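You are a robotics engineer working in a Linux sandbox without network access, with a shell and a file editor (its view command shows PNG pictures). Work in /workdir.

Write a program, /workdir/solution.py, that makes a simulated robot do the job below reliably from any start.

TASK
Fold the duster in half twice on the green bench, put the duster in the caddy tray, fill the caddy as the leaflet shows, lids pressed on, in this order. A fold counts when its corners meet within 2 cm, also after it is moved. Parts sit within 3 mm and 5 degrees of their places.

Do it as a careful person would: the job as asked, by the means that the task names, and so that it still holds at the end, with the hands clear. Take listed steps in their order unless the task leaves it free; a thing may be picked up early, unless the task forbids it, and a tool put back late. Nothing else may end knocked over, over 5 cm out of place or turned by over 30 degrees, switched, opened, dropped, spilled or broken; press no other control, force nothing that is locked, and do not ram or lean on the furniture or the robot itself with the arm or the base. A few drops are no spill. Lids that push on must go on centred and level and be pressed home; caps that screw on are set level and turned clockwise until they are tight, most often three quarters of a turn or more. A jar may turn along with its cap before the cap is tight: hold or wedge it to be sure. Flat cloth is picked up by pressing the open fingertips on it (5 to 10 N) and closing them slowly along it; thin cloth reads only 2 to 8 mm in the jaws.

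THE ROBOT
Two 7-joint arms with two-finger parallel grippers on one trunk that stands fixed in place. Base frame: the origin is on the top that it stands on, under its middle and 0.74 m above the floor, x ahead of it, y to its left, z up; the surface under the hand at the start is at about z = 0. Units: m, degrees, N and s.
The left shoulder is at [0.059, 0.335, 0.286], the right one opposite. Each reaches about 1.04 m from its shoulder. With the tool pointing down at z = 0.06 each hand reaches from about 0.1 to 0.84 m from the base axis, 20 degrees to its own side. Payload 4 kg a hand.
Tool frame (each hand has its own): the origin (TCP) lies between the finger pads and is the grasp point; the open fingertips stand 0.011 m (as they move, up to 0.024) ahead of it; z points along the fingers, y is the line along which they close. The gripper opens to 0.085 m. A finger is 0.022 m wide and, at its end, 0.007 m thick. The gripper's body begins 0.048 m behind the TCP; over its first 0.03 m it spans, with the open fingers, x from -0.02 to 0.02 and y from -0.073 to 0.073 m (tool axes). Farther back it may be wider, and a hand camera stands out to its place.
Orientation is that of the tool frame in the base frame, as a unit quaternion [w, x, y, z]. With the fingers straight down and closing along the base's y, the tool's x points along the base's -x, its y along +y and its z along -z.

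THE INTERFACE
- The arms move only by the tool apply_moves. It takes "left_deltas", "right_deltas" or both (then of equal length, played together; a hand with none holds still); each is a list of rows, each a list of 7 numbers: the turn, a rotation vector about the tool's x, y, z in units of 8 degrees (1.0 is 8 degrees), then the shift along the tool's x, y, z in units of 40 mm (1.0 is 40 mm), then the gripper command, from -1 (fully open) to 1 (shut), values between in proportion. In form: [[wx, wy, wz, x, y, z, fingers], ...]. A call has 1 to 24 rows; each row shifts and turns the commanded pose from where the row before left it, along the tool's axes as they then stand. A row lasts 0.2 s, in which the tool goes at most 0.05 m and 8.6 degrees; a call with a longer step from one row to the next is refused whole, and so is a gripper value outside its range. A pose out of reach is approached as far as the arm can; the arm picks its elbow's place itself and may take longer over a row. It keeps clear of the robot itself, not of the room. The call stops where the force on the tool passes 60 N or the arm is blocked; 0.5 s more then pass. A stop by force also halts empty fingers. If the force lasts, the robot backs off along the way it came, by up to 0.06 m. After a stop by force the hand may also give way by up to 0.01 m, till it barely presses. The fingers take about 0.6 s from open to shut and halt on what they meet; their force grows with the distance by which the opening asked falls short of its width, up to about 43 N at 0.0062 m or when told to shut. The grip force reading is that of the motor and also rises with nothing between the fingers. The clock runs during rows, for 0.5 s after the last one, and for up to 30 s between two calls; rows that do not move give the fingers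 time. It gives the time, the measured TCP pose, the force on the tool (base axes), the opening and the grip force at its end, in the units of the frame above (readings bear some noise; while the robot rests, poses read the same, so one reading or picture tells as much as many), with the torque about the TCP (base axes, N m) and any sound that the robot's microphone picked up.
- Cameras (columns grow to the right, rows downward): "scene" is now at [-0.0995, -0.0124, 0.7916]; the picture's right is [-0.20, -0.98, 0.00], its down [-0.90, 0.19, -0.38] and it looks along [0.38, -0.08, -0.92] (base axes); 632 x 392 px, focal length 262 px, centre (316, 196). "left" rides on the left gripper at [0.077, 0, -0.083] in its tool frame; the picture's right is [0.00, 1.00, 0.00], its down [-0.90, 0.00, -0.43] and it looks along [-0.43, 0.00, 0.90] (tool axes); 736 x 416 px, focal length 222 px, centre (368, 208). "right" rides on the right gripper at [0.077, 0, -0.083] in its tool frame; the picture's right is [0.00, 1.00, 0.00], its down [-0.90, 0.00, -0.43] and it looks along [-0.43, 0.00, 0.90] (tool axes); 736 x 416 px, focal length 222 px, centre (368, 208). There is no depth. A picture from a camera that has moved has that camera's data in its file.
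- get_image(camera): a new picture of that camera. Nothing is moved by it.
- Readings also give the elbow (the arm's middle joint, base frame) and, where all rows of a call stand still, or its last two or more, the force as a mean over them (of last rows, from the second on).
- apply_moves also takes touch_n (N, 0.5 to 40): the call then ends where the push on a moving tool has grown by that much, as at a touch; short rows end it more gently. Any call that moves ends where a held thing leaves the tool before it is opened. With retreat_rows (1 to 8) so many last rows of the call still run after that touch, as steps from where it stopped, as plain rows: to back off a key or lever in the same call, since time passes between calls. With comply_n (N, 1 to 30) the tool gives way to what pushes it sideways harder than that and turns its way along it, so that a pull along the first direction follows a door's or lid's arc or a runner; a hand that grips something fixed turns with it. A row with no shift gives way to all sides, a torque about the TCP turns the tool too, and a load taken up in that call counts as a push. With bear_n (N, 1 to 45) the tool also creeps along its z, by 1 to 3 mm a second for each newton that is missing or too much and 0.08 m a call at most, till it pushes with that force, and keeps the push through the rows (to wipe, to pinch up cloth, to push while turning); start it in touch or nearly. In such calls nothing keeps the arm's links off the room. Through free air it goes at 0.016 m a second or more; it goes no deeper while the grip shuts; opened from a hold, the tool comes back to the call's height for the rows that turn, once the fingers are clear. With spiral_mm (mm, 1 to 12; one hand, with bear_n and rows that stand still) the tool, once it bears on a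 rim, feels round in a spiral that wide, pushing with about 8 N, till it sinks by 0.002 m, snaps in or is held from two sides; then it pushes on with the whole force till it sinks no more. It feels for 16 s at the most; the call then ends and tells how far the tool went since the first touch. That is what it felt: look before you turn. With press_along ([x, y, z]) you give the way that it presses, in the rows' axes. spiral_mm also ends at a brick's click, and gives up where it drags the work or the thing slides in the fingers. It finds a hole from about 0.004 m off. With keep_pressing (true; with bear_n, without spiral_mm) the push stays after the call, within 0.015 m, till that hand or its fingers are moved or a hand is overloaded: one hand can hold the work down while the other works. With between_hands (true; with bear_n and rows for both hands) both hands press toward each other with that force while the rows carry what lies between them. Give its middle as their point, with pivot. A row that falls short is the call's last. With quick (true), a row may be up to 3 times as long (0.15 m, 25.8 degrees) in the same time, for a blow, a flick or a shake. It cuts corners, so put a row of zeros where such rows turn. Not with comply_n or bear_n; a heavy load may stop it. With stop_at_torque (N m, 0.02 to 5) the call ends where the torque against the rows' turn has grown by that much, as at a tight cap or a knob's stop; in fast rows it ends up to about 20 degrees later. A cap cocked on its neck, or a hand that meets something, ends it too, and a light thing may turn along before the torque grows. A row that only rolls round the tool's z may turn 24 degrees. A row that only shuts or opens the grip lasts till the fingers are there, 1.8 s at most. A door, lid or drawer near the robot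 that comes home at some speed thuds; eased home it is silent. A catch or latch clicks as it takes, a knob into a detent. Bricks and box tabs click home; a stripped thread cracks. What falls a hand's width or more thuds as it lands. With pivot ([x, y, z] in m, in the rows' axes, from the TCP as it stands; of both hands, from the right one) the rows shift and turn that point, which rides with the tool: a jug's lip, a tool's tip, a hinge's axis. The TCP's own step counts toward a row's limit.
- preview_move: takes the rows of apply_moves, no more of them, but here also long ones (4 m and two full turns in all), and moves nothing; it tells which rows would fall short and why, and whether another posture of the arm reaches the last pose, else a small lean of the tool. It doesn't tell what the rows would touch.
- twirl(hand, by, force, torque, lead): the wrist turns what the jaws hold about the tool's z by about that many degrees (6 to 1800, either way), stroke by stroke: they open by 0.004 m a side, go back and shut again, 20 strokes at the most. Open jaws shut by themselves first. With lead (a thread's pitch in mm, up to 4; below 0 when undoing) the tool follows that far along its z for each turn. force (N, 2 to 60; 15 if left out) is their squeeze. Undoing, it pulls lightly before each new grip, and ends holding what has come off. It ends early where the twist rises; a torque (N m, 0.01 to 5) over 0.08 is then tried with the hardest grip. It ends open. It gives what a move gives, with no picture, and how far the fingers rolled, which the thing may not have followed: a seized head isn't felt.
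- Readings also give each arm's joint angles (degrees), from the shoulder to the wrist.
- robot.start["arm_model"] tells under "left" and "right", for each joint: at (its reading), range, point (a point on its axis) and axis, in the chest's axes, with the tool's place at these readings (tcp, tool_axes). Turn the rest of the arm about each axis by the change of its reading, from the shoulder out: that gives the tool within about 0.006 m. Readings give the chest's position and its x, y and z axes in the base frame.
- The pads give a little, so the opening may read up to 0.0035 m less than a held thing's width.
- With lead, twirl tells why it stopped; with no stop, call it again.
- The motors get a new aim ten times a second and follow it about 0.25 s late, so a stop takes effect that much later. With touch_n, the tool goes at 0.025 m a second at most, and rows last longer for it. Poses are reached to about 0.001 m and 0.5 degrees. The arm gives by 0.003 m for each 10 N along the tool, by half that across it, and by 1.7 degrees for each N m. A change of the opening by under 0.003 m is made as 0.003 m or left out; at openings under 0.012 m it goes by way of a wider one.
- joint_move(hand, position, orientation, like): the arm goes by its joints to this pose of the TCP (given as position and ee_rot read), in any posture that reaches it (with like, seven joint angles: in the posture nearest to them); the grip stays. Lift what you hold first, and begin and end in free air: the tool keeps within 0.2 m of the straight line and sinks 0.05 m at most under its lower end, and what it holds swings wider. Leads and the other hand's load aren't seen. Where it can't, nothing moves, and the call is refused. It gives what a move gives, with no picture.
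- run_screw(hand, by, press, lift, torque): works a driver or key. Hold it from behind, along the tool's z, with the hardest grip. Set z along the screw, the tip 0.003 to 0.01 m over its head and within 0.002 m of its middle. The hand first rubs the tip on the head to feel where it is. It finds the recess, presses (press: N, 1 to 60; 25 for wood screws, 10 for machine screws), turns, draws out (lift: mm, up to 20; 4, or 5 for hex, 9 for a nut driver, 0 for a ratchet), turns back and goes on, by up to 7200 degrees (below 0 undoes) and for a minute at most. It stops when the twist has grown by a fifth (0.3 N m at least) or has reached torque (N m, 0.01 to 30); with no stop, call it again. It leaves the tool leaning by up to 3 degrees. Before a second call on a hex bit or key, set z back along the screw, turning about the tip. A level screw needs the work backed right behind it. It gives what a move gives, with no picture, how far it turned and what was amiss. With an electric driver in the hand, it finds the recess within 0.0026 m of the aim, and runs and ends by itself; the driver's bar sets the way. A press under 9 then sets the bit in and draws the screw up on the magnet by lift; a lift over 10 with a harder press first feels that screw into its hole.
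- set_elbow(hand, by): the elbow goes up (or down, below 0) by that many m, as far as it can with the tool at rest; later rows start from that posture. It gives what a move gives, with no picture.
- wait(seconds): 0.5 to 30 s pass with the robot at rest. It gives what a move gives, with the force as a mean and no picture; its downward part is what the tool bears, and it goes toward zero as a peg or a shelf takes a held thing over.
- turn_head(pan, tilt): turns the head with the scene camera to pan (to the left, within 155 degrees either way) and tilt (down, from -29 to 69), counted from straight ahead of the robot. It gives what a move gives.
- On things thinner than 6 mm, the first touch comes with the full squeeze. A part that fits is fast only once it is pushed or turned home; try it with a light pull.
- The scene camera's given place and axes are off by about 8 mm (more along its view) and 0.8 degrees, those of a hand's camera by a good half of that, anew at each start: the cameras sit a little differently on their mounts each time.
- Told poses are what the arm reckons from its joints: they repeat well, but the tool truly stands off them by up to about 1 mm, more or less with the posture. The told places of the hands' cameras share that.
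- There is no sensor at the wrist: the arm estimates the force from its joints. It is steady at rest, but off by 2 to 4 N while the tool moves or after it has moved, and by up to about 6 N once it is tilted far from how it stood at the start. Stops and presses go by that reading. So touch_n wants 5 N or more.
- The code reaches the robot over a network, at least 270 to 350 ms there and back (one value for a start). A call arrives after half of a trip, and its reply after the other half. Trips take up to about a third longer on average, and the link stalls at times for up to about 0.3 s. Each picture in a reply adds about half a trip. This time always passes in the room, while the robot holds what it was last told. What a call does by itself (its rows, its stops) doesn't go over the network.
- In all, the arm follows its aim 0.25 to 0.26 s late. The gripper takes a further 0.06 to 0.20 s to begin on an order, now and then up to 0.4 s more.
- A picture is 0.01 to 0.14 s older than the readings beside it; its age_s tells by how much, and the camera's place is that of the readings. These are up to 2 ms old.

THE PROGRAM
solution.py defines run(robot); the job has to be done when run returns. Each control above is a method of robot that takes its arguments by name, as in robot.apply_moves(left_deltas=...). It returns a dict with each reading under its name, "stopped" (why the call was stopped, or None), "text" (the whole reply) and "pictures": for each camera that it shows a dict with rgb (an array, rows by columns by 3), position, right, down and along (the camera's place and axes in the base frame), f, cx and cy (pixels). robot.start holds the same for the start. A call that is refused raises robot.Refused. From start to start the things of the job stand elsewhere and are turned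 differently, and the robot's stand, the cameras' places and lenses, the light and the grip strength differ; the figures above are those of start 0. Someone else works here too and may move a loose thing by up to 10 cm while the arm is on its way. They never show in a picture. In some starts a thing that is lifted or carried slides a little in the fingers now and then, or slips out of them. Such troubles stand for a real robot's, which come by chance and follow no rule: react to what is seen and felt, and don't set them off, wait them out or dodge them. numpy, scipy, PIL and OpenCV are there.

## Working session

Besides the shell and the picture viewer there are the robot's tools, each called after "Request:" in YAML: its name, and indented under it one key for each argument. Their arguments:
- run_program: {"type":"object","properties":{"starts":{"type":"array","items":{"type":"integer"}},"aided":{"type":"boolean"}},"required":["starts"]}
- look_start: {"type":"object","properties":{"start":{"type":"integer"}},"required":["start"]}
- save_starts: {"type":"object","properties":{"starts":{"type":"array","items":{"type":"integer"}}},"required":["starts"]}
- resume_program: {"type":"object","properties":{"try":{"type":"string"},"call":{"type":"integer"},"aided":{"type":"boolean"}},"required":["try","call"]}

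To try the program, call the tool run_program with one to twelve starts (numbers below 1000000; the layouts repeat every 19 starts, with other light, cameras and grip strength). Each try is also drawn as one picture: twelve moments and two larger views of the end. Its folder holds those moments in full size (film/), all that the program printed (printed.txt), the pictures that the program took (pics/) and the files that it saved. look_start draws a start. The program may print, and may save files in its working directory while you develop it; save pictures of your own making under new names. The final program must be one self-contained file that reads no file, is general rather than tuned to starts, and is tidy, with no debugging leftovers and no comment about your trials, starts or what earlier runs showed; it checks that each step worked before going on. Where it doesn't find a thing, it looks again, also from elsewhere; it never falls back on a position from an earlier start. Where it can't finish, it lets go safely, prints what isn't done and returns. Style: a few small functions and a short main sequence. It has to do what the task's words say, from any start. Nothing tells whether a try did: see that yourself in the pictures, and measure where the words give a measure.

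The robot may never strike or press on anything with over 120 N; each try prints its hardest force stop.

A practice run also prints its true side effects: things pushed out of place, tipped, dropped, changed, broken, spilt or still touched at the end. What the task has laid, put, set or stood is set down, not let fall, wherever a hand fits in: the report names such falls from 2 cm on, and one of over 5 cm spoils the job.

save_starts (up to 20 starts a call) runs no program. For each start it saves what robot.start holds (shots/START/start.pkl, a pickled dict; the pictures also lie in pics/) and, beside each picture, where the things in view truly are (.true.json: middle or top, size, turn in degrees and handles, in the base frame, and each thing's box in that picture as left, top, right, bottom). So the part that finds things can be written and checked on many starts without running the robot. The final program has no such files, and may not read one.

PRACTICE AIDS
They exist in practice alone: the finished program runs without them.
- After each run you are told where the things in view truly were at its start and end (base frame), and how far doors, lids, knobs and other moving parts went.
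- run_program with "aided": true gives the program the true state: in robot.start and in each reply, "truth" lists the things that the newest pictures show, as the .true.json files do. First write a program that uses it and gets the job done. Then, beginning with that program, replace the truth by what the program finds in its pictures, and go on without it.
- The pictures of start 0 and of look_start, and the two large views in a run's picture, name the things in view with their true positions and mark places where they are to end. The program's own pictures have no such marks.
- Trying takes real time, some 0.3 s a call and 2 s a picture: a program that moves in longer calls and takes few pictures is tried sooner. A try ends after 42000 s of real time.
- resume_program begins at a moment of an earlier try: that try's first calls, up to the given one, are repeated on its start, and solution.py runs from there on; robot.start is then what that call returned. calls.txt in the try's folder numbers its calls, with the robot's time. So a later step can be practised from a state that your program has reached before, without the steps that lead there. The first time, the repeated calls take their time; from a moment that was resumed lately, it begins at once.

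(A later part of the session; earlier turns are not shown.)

```bash
cd /workdir && cat > /tmp/e.py <<'EOF'
import sys; sys.path.insert(0,'/workdir/dev')
from ed import *
swap('70_fill', check_grip='''def check_grip(rig, move):
    """See whether the part has slid along the fingers, and where the caddy is."""
    part, picture, tool = move.part, look(rig, HAND), rig.tool(HAND)
    part.frame, along = tool @ inv(move.grip), tool[:3, 2]
    fits = [refine(part, shifted(part.frame, slid * along), [picture], (0.001, 0.001, 0.002, 0.01, 0.01, 0.01), (4, 3, 2, 2))
            for slid in (0, -0.016, -0.008, 0.008, 0.016)]
    frame, quality = max(fits, key=lambda fit: fit[1])
    if quality > 1.5 * fits[0][1]:
        part.frame = shifted(part.frame, along * (along @ (frame - part.frame)[:3, 3]))
    note(rig, 'held', part, part.frame, quality, tool @ inv(move.grip))
    log('  inhand', [round(float(f[1]), 2) for f in fits])
    move.grip = inv(part.frame) @ tool
    if move.homeward:
        before = rig.room.caddy
        if not track_caddy(rig, [picture]):
            raise Trouble("the caddy is not where it was")
        move.goal = rig.room.caddy @ inv(before) @ move.goal
''', put='''def put(rig, move):
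    """Lower the part onto its goal, feeling for the pocket if it lands on the rim, and let go. Gives how much too high it stayed."""
    place = move.goal @ move.grip
    rig.settle(HAND, shifted(place, 0.016 * Z), 0.0003)
    rig.glide({HAND: [shifted(place, -0.01 * Z)]}, 0.012, touch_n=6)
    log('  touched', True, ((rig.tool(HAND) - place)[:3, 3] * 1000).round(1), rig.force(HAND))
    if move.homeward and rig.tool(HAND)[2, 3] - place[2, 3] > 0.004:
        rig.play({HAND: [[0] * 6 + [rig.command(HAND)]] * 4}, bear_n=10, spiral_mm=4, press_along=(-rig.tool(HAND)[2, :3]).tolist())
        log('  SPIRAL', ((rig.tool(HAND) - place)[:3, 3] * 1000).round(1), rig.force(HAND))
    proud = rig.tool(HAND)[2, 3] - place[2, 3]
    rig.jaws({HAND: move.opening}, 4)
    rig.glide({HAND: [move.backed(rig.tool(HAND))]}, 0.08)
    move.part.frame = move.goal
    return proud
''')
sub('70_fill','''    put(rig, move)
    look_at''','''    proud = put(rig, move)
    look_at''','''    elif part.seated(rig.room.caddy):
        part.frame = move.goal''','''    elif proud < 0.004 and part.seated(rig.room.caddy, 1.35):
        part.frame = move.goal''')
sub('55_parts','''    def seated(self, caddy):
        """Whether it was last seen in its place."""
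        return (self.frame is not None and angle_between(self.frame[:3, 2], Z) < 7
                and norm(self.middle(self.frame) - self.middle(caddy @ self.home)) < 0.0045)''','''    def seated(self, caddy, leeway=1.0):
        """Whether it was last seen in its place."""
        return (self.frame is not None and angle_between(self.frame[:3, 2], Z) < 5 * leeway
                and norm(self.middle(self.frame) - self.middle(caddy @ self.home)) < 0.0035 * leeway)''')
EOF
python3 /tmp/e.py; cat dev/t_plan.py; cat dev/off.py | head -80
```

```text
import sys,time,pickle; sys.path.insert(0,'/workdir/dev')
from off import *; from truth_tab import truth
ns=load_src('/workdir/dev/why.py'); globals().update({k:v for k,v in ns.items() if k[:2]!='__'})
FR={s:pickle.load(open(f'/workdir/dev/frames/{s}.pkl','rb'))[0] for s in range(19) if s!=17}
def setup(s):
    f=Fake(ns,s); rig=Rig(f); f.rig=rig; c=level([t for t in truth(s) if t['name']=='care caddy'][0]['centre']); 
    y=[t for t in truth(s) if t['name']=='caddy leaflet'][0]['centre'][1]-c[1]; rig.room=Room(pose(c),pose(c),(y-.225,y+.225))
    rig.glide({h:[pose(np.minimum(level(rig.tool(h)[:3,3],.24),(c[0]+.02,1,1)),downward())] for h in HANDS}); stand_aside(rig)
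    for v in SURVEY['right']: rig.travel('right',pose(c+v[:3],downward(*v[3:])))
    rig.parts=leaflet_parts()
    for p in rig.parts:
        F=FR[s][p.name]; T=[t for t in truth(s) if t['name']=='polish '+p.name.split()[-1]]
        if T and (F is None or min(norm(p.middle(F)-t['centre']) for t in T)>.01):
            o=[q for q in rig.parts if q is not p and q.height==p.height][0]; t=max(T,key=lambda t:norm(o.middle(FR[s][o.name])-t['centre'])); F=pose(np.array(t['centre'])*[1,1,0]+.012*Z)
        p.frame=F
    return f,rig,c
if __name__=='__main__':
  for s in map(int,sys.argv[1:]):
    f,rig,c=setup(s); t0=f.t; o=[]
    for p in rig.parts:
        for k in range(4):
            t=time.time(); tilt=angle_between(p.frame[:3,2],Z); F=p.frame
            try: move,way=plan_move(rig,p)
            except Trouble as e: o.append(f'FAIL {p.name} {p.middle(F).round(3)} {tilt:.0f}'); break
            dt=time.time()-t; t1=f.t; pick,place=p.frame@move.grip,move.goal@move.grip
            rig.jaws({'right':move.opening}); rig.go('right',way); t2=f.t; path=[pick,*carry_path(rig,move,pick),place,move.backed(place)]; p.frame=None
            rig.glide({'right':path}); p.frame=move.goal
            if not move.homeward or dt>4 or t2-t1>10 or angle_between(pick[:3,2],-Z)>25: o.append(f"{p.name.replace(' bottle','')} {dt:.0f}s {tilt:.0f}>{angle_between(move.goal[:3,2],Z):.0f} p{angle_between(pick[:3,2],-Z):.0f}>{angle_between(place[:3,2],-Z):.0f} t{t2-t1:.0f}")
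            if move.homeward: break
    print(s,'total',round(f.t-t0),'; '.join(o),flush=True)
# offline stand-in for the robot: kinematics only
import pickle,glob,sys,numpy as np
sys.path.insert(0,'/workdir/dev')
def load_src(*extra):
    src=''.join(open(f).read() for f in sorted(glob.glob('/workdir/src/*.py')))+open('/workdir/dev/devlib.py').read()+''.join(open(f).read() for f in extra)
    import types
    m=types.ModuleType('__main__'); ns=m.__dict__; exec(compile(src,'/tmp/all.py','exec'),ns); open('/tmp/all.py','w').write(src); return ns
class Fake:
    class Refused(Exception): pass
    def __init__(s,ns,start):
        s.ns=ns; s.start=pickle.load(open(f'/workdir/shots/{start}/start.pkl','rb')); s.st=dict(s.start); s.t=0; s.n=0
        s.arms={h:ns['Arm'](s.start['arm_model'][h],s.start['chest position']) for h in ('left','right')}
        s.q={h:np.radians(s.start[h+'_joint angles']) for h in s.arms}; s.rig=None; s.verbose=True
    def reply(s):
        st=dict(s.st); st['stopped']=None; s.n+=1
        for h,a in s.arms.items():
            T=a.forward(s.q[h][None])[0][0]; x,y,z,w=s.ns['Rotation'].from_matrix(T[:3,:3]).as_quat()
            st[h+'_position']=T[:3,3].tolist(); st[h+'_ee_rot']=[w,x,y,z]; st[h+'_joint angles']=np.degrees(s.q[h]).round(1).tolist()
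        st['time_s']=round(s.t,1); s.st=st; return st
    def apply_moves(s,left_deltas=None,right_deltas=None,**kw):
        R=s.ns['Rotation']; rows={h:r for h,r in (('left',left_deltas),('right',right_deltas)) if r}
        T={h:s.arms[h].forward(s.q[h][None])[0][0] for h in rows}; n=len(next(iter(rows.values()))); worst={h:[1,99,True] for h in rows}; stop=None
        for i in range(n):
            for h in rows:
                r=np.array(rows[h][i]); assert np.linalg.norm(r[:3])*8<=8.6 and np.linalg.norm(r[3:6])*.04<=.05,r
                T[h]=T[h]@s.ns['pose'](r[3:6]*.04,R.from_rotvec(r[:3]*8,degrees=True).as_matrix())
                q,ok=s.arms[h].solve(T[h],s.q[h][None],12); s.q[h]=q[0]; worst[h][2]&=bool(ok[0]); s.st[h+'_grip_width']=(1-r[6])/2*.085
            s.t+=.2
            if s.rig:
                old=s.rig.state; s.rig.state=s.reply(); s.n-=1
                for h in rows:
                    worst[h][0]=min(worst[h][0],s.rig.clearance(h,s.q[h][None])[0]); worst[h][1]=min(worst[h][1],s.arms[h].slack(s.q[h]))
                s.rig.state=old
            if 'touch_n' in kw and min(t[2,3] for t in T.values())<.026: stop='as much as was asked'; break
        s.t+=.9
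        for h,w in worst.items():
            if s.verbose and (w[0]<-.003 or w[1]<0 or not w[2]): print('   !! call',s.n+1,h,'clear',round(w[0],3),'slack',round(w[1],1),'reached',w[2],np.degrees(s.q[h]).round(),T[h][:3,3].round(3))
        r=s.reply(); r['stopped']=stop; return r
    def joint_move(s,hand,position,orientation,like):
        s.t+=np.abs(np.degrees(s.q[hand])-like).max()/22+.9; s.q[hand]=np.radians(like); return s.reply()
    def wait(s,seconds): s.t+=seconds; return s.reply()
    def turn_head(s,**k): return s.reply()
```

```bash
cd /workdir && cat > dev/t_rand.py <<'EOF'
import sys; sys.path.insert(0,'/workdir/dev')
from t_plan import *
seed=int(sys.argv[1]); rng=np.random.default_rng(seed)
for trial in range(int(sys.argv[2])):
    s=rng.choice(list(FR)); f,rig,c=setup(s); f.verbose=False; k=rng.integers(9); p=rig.parts[k]; F0=p.frame
    for q in rig.parts[:k]: q.frame=pose(c)@q.home
    while True:
        a=rng.uniform(); spot=a*p.middle(F0)+(1-a)*p.middle(pose(c)@p.home)+rng.normal(0,.07,3)*[1,1,0]
        tilt=rng.choice([0,p.lying,p.lying,180] if p.height>.02 else [0,0,180])
        if 'bottle' in p.name or 'knob' in p.name: tilt=p.lying
        F=rested(rig,p,spot[None],Rotation.from_euler('ZXZ',[[rng.uniform(0,360),tilt,0 if not p.round else rng.uniform(0,360)]],degrees=True))[0]
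        pts=apply(F,p.shape.hull); g=ground(rig,pts)
        if g.min()!=g.max() or g.max()>.02 or (rig.room.distance(pts+.003*Z)).min()<0.001: continue
        if all(q is p or q.shape.solids[0].distance(apply(inv(q.frame),pts)).min()>.003 for q in rig.parts): break
    p.frame=F; o=[]
    for j in range(5):
        t=time.time()
        try: move,way=plan_move(rig,p)
        except Trouble as e: o.append(f'FAIL {time.time()-t:.0f}s'); break
        o.append(f'{time.time()-t:.0f}s>{angle_between(move.goal[:3,2],Z):.0f}'); pick,place=p.frame@move.grip,move.goal@move.grip
        rig.jaws({'right':move.opening}); rig.go('right',way); path=[pick,*carry_path(rig,move,pick),place,move.backed(place)]; p.frame=None
        rig.glide({'right':path}); p.frame=move.goal
        if move.homeward: break
    print(s,p.name,(p.middle(F)-c).round(3)[:2],tilt,round(bearing(F[:3,2])),*o,flush=True)
EOF
(timeout 550 python3 dev/t_rand.py 1 40 > /tmp/a.txt 2>&1 & timeout 550 python3 dev/t_rand.py 2 40 > /tmp/b.txt 2>&1; wait); cat /tmp/a.txt /tmp/b.txt | grep -v "^\[" | cut -c1-100 | awk '{printf "%s | ", $0} NR%3==0{print ""}'
```

```text
8 oil bottle [ 0.086 -0.306] 90 32 4s>90 3s>0 2s>0 | 13 brown tin [-0.132  0.127] 90 -31 3s>0 2s>0 | 8 black tin [-0.15  -0.075] 0 0 1s>0 | 
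5 brush [-0.144 -0.056] 180 -160 FAIL 1s | 2 brown lid [-0.127 -0.111] 0 180 1s>0 | 18 brown tin [-0.134  0.053] 0 180 1s>0 | 
2 black tin [-0.127  0.158] 0 180 1s>0 | 16 black tin [-0.18   0.051] 0 0 1s>0 | 11 brown lid [-0.175 -0.155] 0 0 1s>0 | 
7 brown tin [-0.153  0.097] 180 169 FAIL 1s | 7 brush [-0.257 -0.172] 180 -13 FAIL 1s | 6 brown tin [-0.155  0.125] 180 66 FAIL 1s | 
7 brown lid [-0.011 -0.232] 0 0 2s>0 | 10 cream bottle [ 0.014 -0.197] 90 1 FAIL 2s | 4 brown lid [-0.289 -0.25 ] 0 180 1s>0 | 
3 knob [-0.081 -0.206] 97 16 8s>97 6s>0 2s>0 | 10 brown lid [-0.176 -0.056] 180 -137 FAIL 1s | 12 black lid [-0.174  0.009] 0 0 2s>0 | 
4 brown lid [-0.136 -0.209] 180 164 FAIL 1s | 13 cleaner bottle [ 0.011 -0.34 ] 90 33 3s>0 2s>0 | 8 brown tin [-0.091  0.242] 0 180 2s>0 | 
2 brown tin [-0.26   0.186] 180 112 FAIL 1s | 11 brush [-0.343 -0.183] 87 -167 FAIL 1s | 5 brush [-0.023 -0.241] 0 0 1s>0 | 
4 brown tin [-0.129  0.057] 180 35 FAIL 1s | 0 brown tin [-0.267  0.108] 90 -108 4s>90 3s>0 2s>0 | 11 oil bottle [ 0.075 -0.461] 90 102 3s>0 1s>0 | 
16 cream bottle [ 0.012 -0.344] 90 -90 5s>90 3s>0 1s>0 | 11 brown lid [-0.146 -0.066] 180 40 FAIL 1s | 2 cream bottle [-0.038 -0.228] 90 -120 3s>0 1s>0 | 
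11 brown lid [-0.13 -0.06] 0 0 1s>0 | 3 oil bottle [ 0.162 -0.369] 90 -7 4s>90 3s>0 2s>0 | 13 knob [-0.115 -0.232] 97 -43 4s>0 2s>0 | 
13 brown tin [-0.178  0.09 ] 0 180 2s>0 | 10 black tin [-0.25   0.063] 90 119 4s>90 3s>0 2s>0 | 10 brown lid [-0.148 -0.127] 0 180 2s>0 | 
9 knob [ 0.078 -0.245] 97 113 10s>97 4s>0 2s>0 | 11 cleaner bottle [-0.144 -0.129] 90 -57 2s>0 2s>0 | 18 knob [-0.147 -0.207] 97 -8 4s>0 2s>0 | 
5 knob [-0.13  -0.145] 97 -117 4s>0 2s>0 | 15 black lid [-0.164 -0.035] 180 74 FAIL 1s | 5 brush [-0.146 -0.17 ] 0 0 1s>0 | 
5 oil bottle [-0.146 -0.129] 90 178 4s>90 3s>0 2s>0 | 1 cream bottle [-0.012 -0.253] 90 10 3s>0 2s>0 | 5 black lid [-0.152 -0.018] 0 180 2s>0 | 
0 black lid [-0.142 -0.168] 0 0 1s>0 | 7 brush [-0.158 -0.03 ] 87 19 2s>0 1s>0 | 8 brown lid [-0.163 -0.049] 0 0 2s>0 | 
16 brown lid [-0.156 -0.176] 0 180 1s>0 | 0 knob [-0.245 -0.165] 97 -117 6s>97 4s>0 2s>0 | 2 brown lid [-0.162 -0.048] 0 0 2s>0 | 
18 black lid [-0.131  0.006] 0 180 2s>0 | 3 cleaner bottle [-0.076 -0.209] 90 -160 4s>90 3s>0 6s>0 | 3 brown tin [-0.156  0.218] 0 180 1s>0 | 
6 brush [-0.133 -0.202] 87 -154 3s>87 2s>0 1s>0 | 2 knob [-0.076 -0.238] 97 -140 4s>0 2s>0 | 15 brown lid [-0.175 -0.228] 0 0 2s>0 | 
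11 cream bottle [ 0.015 -0.255] 90 -23 3s>0 1s>0 | 18 black lid [-0.257 -0.129] 0 180 1s>0 | 10 oil bottle [-0.032 -0.342] 90 -54 3s>0 1s>0 | 
14 cleaner bottle [-0.15  -0.234] 90 -50 3s>0 1s>0 | 9 brown lid [-0.132 -0.063] 180 -105 FAIL 1s | 12 knob [ 0.025 -0.225] 97 40 6s>97 4s>0 2s>0 | 
1 black lid [-0.126  0.058] 0 0 2s>0 | 6 knob [-0.136 -0.178] 97 -21 4s>0 2s>0 | 11 black lid [-0.181  0.094] 0 180 2s>0 | 
11 brown tin [-0.164  0.086] 180 7 FAIL 1s | 10 oil bottle [ 0.048 -0.386] 90 66 3s>0 2s>0 | 12 brown tin [-0.136  0.106] 0 180 2s>0 | 
15 cleaner bottle [-0.142 -0.183] 90 119 5s>90 3s>0 1s>0 | 6 brown lid [-0.148 -0.13 ] 180 121 FAIL 1s | 2 cream bottle [-0.085 -0.331] 90 -161 3s>0 3s>0 | 
6 knob [-0.013 -0.257] 97 -86 4s>0 2s>0 | 18 brown tin [-0.127  0.055] 0 0 1s>0 | 7 black lid [-0.136 -0.058] 0 0 1s>0 | 
15 black lid [-0.155 -0.182] 180 -140 FAIL 1s | 5 cream bottle [ 0.096 -0.381] 90 22 3s>0 2s>0 | 7 brown tin [-0.312  0.229] 90 -10 3s>0 2s>0 | 
2 brown tin [-0.235  0.215] 0 180 2s>0 | 16 brush [-0.243 -0.157] 0 0 1s>0 | 
```

```bash
cd /workdir && grep -hE " call [0-9]+ t .* tilt " runs/*/log.txt | sed -E 's/.*\] ([a-z ]+) call.*tilt ([0-9]+).*/\1 \2/' | awk '{n=$(NF-1); t=$NF; b=(t<8)?"0":(t<80)?"mid":(t<100)?"90":(t<170)?"mid2":"180"; c[n" "b]++} END{for(k in c) print k,c[k]}' | sort | tr '\n' ';'; echo; grep -h "TROUBLE" runs/03[6]*/log.txt runs/029*/log.txt | sed -E 's/.*TROUBLE //' | cut -c1-60 | sort | uniq -c | sort -rn | head -20
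```

```text
bottle 0 94;bottle 90 53;bottle mid 33;brush 0 43;brush 90 10;brush mid 12;knob 0 28;knob 90 27;knob mid 2;knob mid2 1;lid 0 74;lid mid 9;tin 0 74;tin mid 15;
     24 the left arm has no clear way to [0.57 0.35 0.25]
     21 the left arm has no clear way to [0.57 0.34 0.25]
     20 the left arm has no clear way to [0.58 0.34 0.25]
     18 the right arm has no clear way to [ 0.32 -0.17  0.2 ]
     16 no way to take the oil bottle
      2 the fingers hold only one layer of the duster
      2 stopped in row 6 (right hand): the held thing left the tool;
      2 stopped in row 5 (right hand): the held thing left the tool;
      1 the fingers closed on nothing
      1 the brown tin is not where it should be
      1 the black tin is not where it should be
      1 the black lid is not where it should be
      1 stopped in row 8 (right hand): the held thing left the tool;
      1 stopped in row 7 (right hand): the held thing left the tool;
      1 stopped in row 23 (right hand): the held thing left the tool
      1 stopped in row 16 (right hand): the held thing left the tool
      1 stopped in row 14 (right hand): the held thing left the tool
      1 stopped in row 13 (right hand): the held thing left the tool
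      1 stopped in row 12 (right hand): the held thing left the tool
      1 right hand out of reach, approached as far as the arm can: r
```

```bash
cd /workdir && cat > /tmp/u.py <<'EOF'
import sys; sys.path.insert(0,'/workdir/dev')
from t_plan import *
def go(s,k,spot,tilt,yaw,extra=None):
    f,rig,c=setup(s); f.verbose=False; p=rig.parts[k]
    for q in rig.parts[:k]: q.frame=pose(c)@q.home
    if extra: p.holds=p.holds+extra
    p.frame=rested(rig,p,(c+[*spot,0])[None],Rotation.from_euler('ZXZ',[[yaw,tilt,0]],degrees=True))[0]; o=[len(picks_of(rig,p))]
    for j in range(5):
        t=time.time()
        try: move,way=plan_move(rig,p)
        except Trouble as e: o.append(f'FAIL {time.time()-t:.0f}s'); break
        pick,place=p.frame@move.grip,move.goal@move.grip
        o.append(f'{time.time()-t:.0f}s>{angle_between(move.goal[:3,2],Z):.0f} p{angle_between(pick[:3,2],-Z):.0f}>{angle_between(place[:3,2],-Z):.0f}')
        rig.jaws({'right':move.opening}); rig.go('right',way); path=[pick,*carry_path(rig,move,pick),place,move.backed(place)]; p.frame=None
        rig.glide({'right':path}); p.frame=move.goal
        if abs(angle_between(p.frame[:3,2],Z)-70)<1: p.frame=rested(rig,p,p.middle(p.frame)[None],Rotation.identity(1))[0]
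        if move.homeward: break
    print(s,p.name,*o,flush=True)
go(7,1,(-.153,.097),180,0); go(7,1,(-.153,.097),180,0,[(0.007,0.05,ALL_ROUND)])
go(5,7,(-.144,-.056),180,20); go(5,7,(-.144,-.056),180,20,[(0.01,0.024,(0,180))])
go(10,3,(-.176,-.056),180,0); go(10,3,(-.176,-.056),180,0,[(0.003,0.055,ALL_ROUND)])
for yaw in (0,45,90,135,180,270): go(12,4,(.267-.415,-.667+.207),90,yaw)
EOF
python3 /tmp/u.py
```

```text
7 brown tin 0 FAIL 1s
7 brown tin 41 6s>90 p45>45 5s>0 p33>60 2s>0 p0>0
5 brush 0 FAIL 1s
5 brush 8 3s>87 p45>48 4s>0 p27>60 2s>0 p0>0
10 brown lid 0 FAIL 1s
10 brown lid 0 FAIL 2s
12 oil bottle 43 4s>90 p0>0 3s>0 p33>60 1s>0 p0>0
12 oil bottle 36 4s>90 p0>0 2s>0 p33>60 1s>0 p0>0
12 oil bottle 68 3s>0 p30>60 1s>0 p0>0
12 oil bottle 45 3s>0 p30>60 2s>0 p0>0
12 oil bottle 42 3s>0 p30>60 1s>0 p15>15
12 oil bottle 68 3s>0 p45>45 1s>0 p0>0
```

```bash
cd /workdir && cp src/60_plan.py /tmp/60_plan.bak && cat > /tmp/e.py <<'EOF'
import sys; sys.path.insert(0,'/workdir/dev')
from ed import *
sub('60_plan','range(30, 140, 15)','range(30, 155, 15)','[70 if part.height < 0.02 else part.lying]','[part.lying]')
sub('55_parts','[(0.021, 0.05, ALL_ROUND)])','[(0.021, 0.05, ALL_ROUND), (0.007, 0.05, ALL_ROUND)])',
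 '[(0.006, 0.055, ALL_ROUND), (0.0075, 0.055, ALL_ROUND)]','[(height, 0.055, ALL_ROUND) for height in (0.006, 0.0075, 0.002)]',
 '(0.023, 0.08, (90, 270))]','(0.023, 0.08, (90, 270)), (0.01, 0.024, (0, 180))]')
EOF
python3 /tmp/e.py; sed -i 's/^go(7.*/go(7,1,(-.153,.097),180,0)/; s/^go(5.*/go(5,7,(-.144,-.056),180,20)/; s/^go(10.*/go(10,3,(-.176,-.056),180,0); go(10,3,(-.176,-.056),90,0); go(2,2,(-.15,-.1),180,0)/; /^for yaw/d' /tmp/u.py; python3 /tmp/u.py; (python3 dev/t_plan.py 0 1 2 3 4 5 6 7 8 > /tmp/a.txt & python3 dev/t_plan.py 9 10 11 12 13 14 15 16 18 > /tmp/b.txt; wait); cat /tmp/a.txt /tmp/b.txt | grep -v "^\[" | cut -c1-250
```

```text
7 brown tin 73 6s>90 p45>45 5s>0 p33>60 2s>0 p0>0
5 brush 16 3s>87 p30>63 3s>0 p27>60 2s>0 p0>0
10 brown lid 0 FAIL 3s
10 brown lid 416 7s>0 p61>30 4s>0 p0>0
2 black lid 0 FAIL 3s
0 total 222 brown tin 5s 25>0 p3>22 t5; black lid 6s 25>0 p5>30 t4; oil 7s 90>90 p45>45 t12; oil 3s 90>0 p33>60 t5; oil 2s 0>0 p0>0 t16; cleaner 3s 90>0 p30>60 t8; cleaner 2s 0>0 p0>0 t12; brush 3s 15>0 p34>45 t22; knob 8s 97>97 p7>7 t4; knob 4s 97>0
1 total 143 brown tin 5s 23>0 p8>15 t5; brown lid 2s 0>0 p30>30 t3; oil 6s 90>90 p0>0 t11; oil 5s 90>0 p45>45 t20; brush 1s 0>0 p22>22 t18
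2 total 139 black tin 5s 22>0 p8>30 t8; oil 5s 90>90 p0>0 t5; oil 3s 90>0 p45>45 t4; brush 3s 18>0 p18>0 t5; knob 7s 97>97 p7>7 t4; knob 4s 97>0 p37>60 t3
3 total 133 oil 5s 90>90 p0>0 t5; oil 5s 90>0 p30>60 t12; cleaner 3s 90>0 p30>60 t5; cleaner 2s 0>0 p0>0 t17; brush 1s 0>0 p45>45 t4
4 total 160 oil 5s 90>90 p0>0 t5; oil 3s 90>0 p45>45 t4; cream 3s 90>0 p30>60 t4; brush 1s 0>0 p22>22 t14; knob 7s 97>97 p7>7 t4; knob 5s 97>0 p37>60 t19
5 total 171 black tin 5s 22>0 p8>30 t4; cleaner 6s 90>90 p21>15 t10; cleaner 3s 90>0 p30>60 t3; cream 5s 90>90 p0>0 t4; cream 3s 90>0 p30>60 t3; brush 3s 15>0 p17>30 t5; knob 7s 97>97 p7>7 t4; knob 4s 97>0 p37>60 t3
6 total 140 black lid 5s 24>0 p21>45 t9; black lid 2s 0>0 p0>0 t17; oil 3s 90>0 p30>60 t12; brush 2s 87>0 p27>60 t3
7 total 104 brown tin 5s 23>0 p8>15 t5; cream 3s 90>0 p30>60 t9
8 total 144 cleaner 2s 0>0 p0>0 t13; cream 3s 90>0 p30>60 t14; brush 4s 87>87 p33>33 t5; brush 2s 87>0 p27>60 t4; brush 1s 0>0 p0>0 t13
9 total 141 cream 4s 90>90 p15>15 t4; cream 3s 90>0 p45>45 t3; brush 3s 14>0 p39>45 t14; brush 2s 0>0 p0>0 t17
10 total 127 black tin 5s 26>0 p11>15 t4; brown lid 6s 22>0 p15>30 t7; oil 5s 90>90 p0>0 t5; oil 3s 90>0 p45>45 t7
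11 total 121 brown lid 2s 0>0 p30>30 t3; oil 5s 90>90 p0>0 t5; oil 3s 90>0 p30>60 t3; cream 1s 0>0 p0>0 t13; brush 1s 0>0 p45>45 t11
12 total 181 oil 5s 90>90 p0>0 t10; oil 3s 90>0 p45>45 t4; cleaner 5s 90>90 p0>0 t4; cleaner 3s 90>0 p30>60 t12; cream 5s 90>90 p0>0 t4; cream 3s 90>0 p45>45 t4; knob 7s 97>97 p7>7 t4; knob 4s 97>0 p37>60 t3
13 total 138 cream 6s 90>90 p45>45 t14; cream 3s 90>0 p30>60 t5; knob 7s 97>97 p7>7 t4; knob 4s 97>0 p37>60 t3
14 total 145 oil 5s 90>90 p0>0 t5; oil 3s 90>0 p45>45 t4; brush 3s 13>0 p17>30 t16; knob 7s 97>97 p7>7 t4; knob 4s 97>0 p37>60 t3
   !! call 32 right clear 0.021 slack -1.5 reached True [-76.  49. -10. 116. -69.  57. 159.] [ 0.435 -0.57   0.112]
15 total 167 brown lid 5s 18>0 p27>45 t4; oil 3s 90>0 p30>60 t12; brush 2s 87>0 p27>60 t5; brush 1s 0>0 p0>0 t14; knob 7s 97>97 p38>38 t13; knob 4s 97>0 p37>60 t5
16 total 156 brown tin 5s 27>0 p5>22 t5; oil 1s 0>0 p15>15 t18; cleaner 5s 90>90 p0>0 t5; cleaner 3s 90>0 p30>60 t11; brush 3s 23>0 p21>15 t4; knob 8s 97>97 p7>7 t4; knob 4s 97>0 p37>60 t3
18 total 123 oil 3s 90>0 p30>60 t8; oil 2s 0>0 p0>0 t12; brush 3s 18>0 p27>45 t13
```

```bash
cd /workdir && cat > /tmp/e.py <<'EOF'
import sys; sys.path.insert(0,'/workdir/dev')
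from ed import *
sub('60_plan','(np.sign(lean) * aside, 0,','(np.sign(lean * (90 - pitch)) * aside, 0,')
EOF
python3 /tmp/e.py; python3 /tmp/u.py
```

```text
7 brown tin 90 6s>90 p45>45 5s>0 p33>60 2s>0 p0>0
5 brush 19 3s>87 p30>63 3s>0 p27>60 2s>0 p0>0
10 brown lid 19 11s>90 p30>60 6s>0 p47>45 2s>0 p0>0
10 brown lid 404 7s>0 p61>30 3s>0 p0>0
2 black lid 2 7s>90 p30>60 7s>0 p45>45 2s>0 p0>0
```

```bash
cd /workdir && cat > dev/exp17.py <<'EOF'
EX={'n':0}
_overview=overview
def overview(*a,**k):
    EX['n']+=1
    if EX['n']>18: raise SystemExit
    return _overview(*a,**k)
_fill,_duster=fill_caddy,do_duster
CLOTH=(12,18,1,16,3)
def fill_caddy(rig):
    if which(rig) not in CLOTH: _fill(rig)
def do_duster(rig,m):
    if which(rig) in CLOTH: _duster(rig,m)
_run=run
def run(robot):
    import resource
    with suppress(SystemExit): _run(robot)
    log('RSS',resource.getrusage(resource.RUSAGE_SELF).ru_maxrss//1000)
EOF
bash dev/build.sh dev/notes.py dev/exp17.py
```

```text
DUPLICATES ['overview', 'do_duster', 'fill_caddy', 'run']
```

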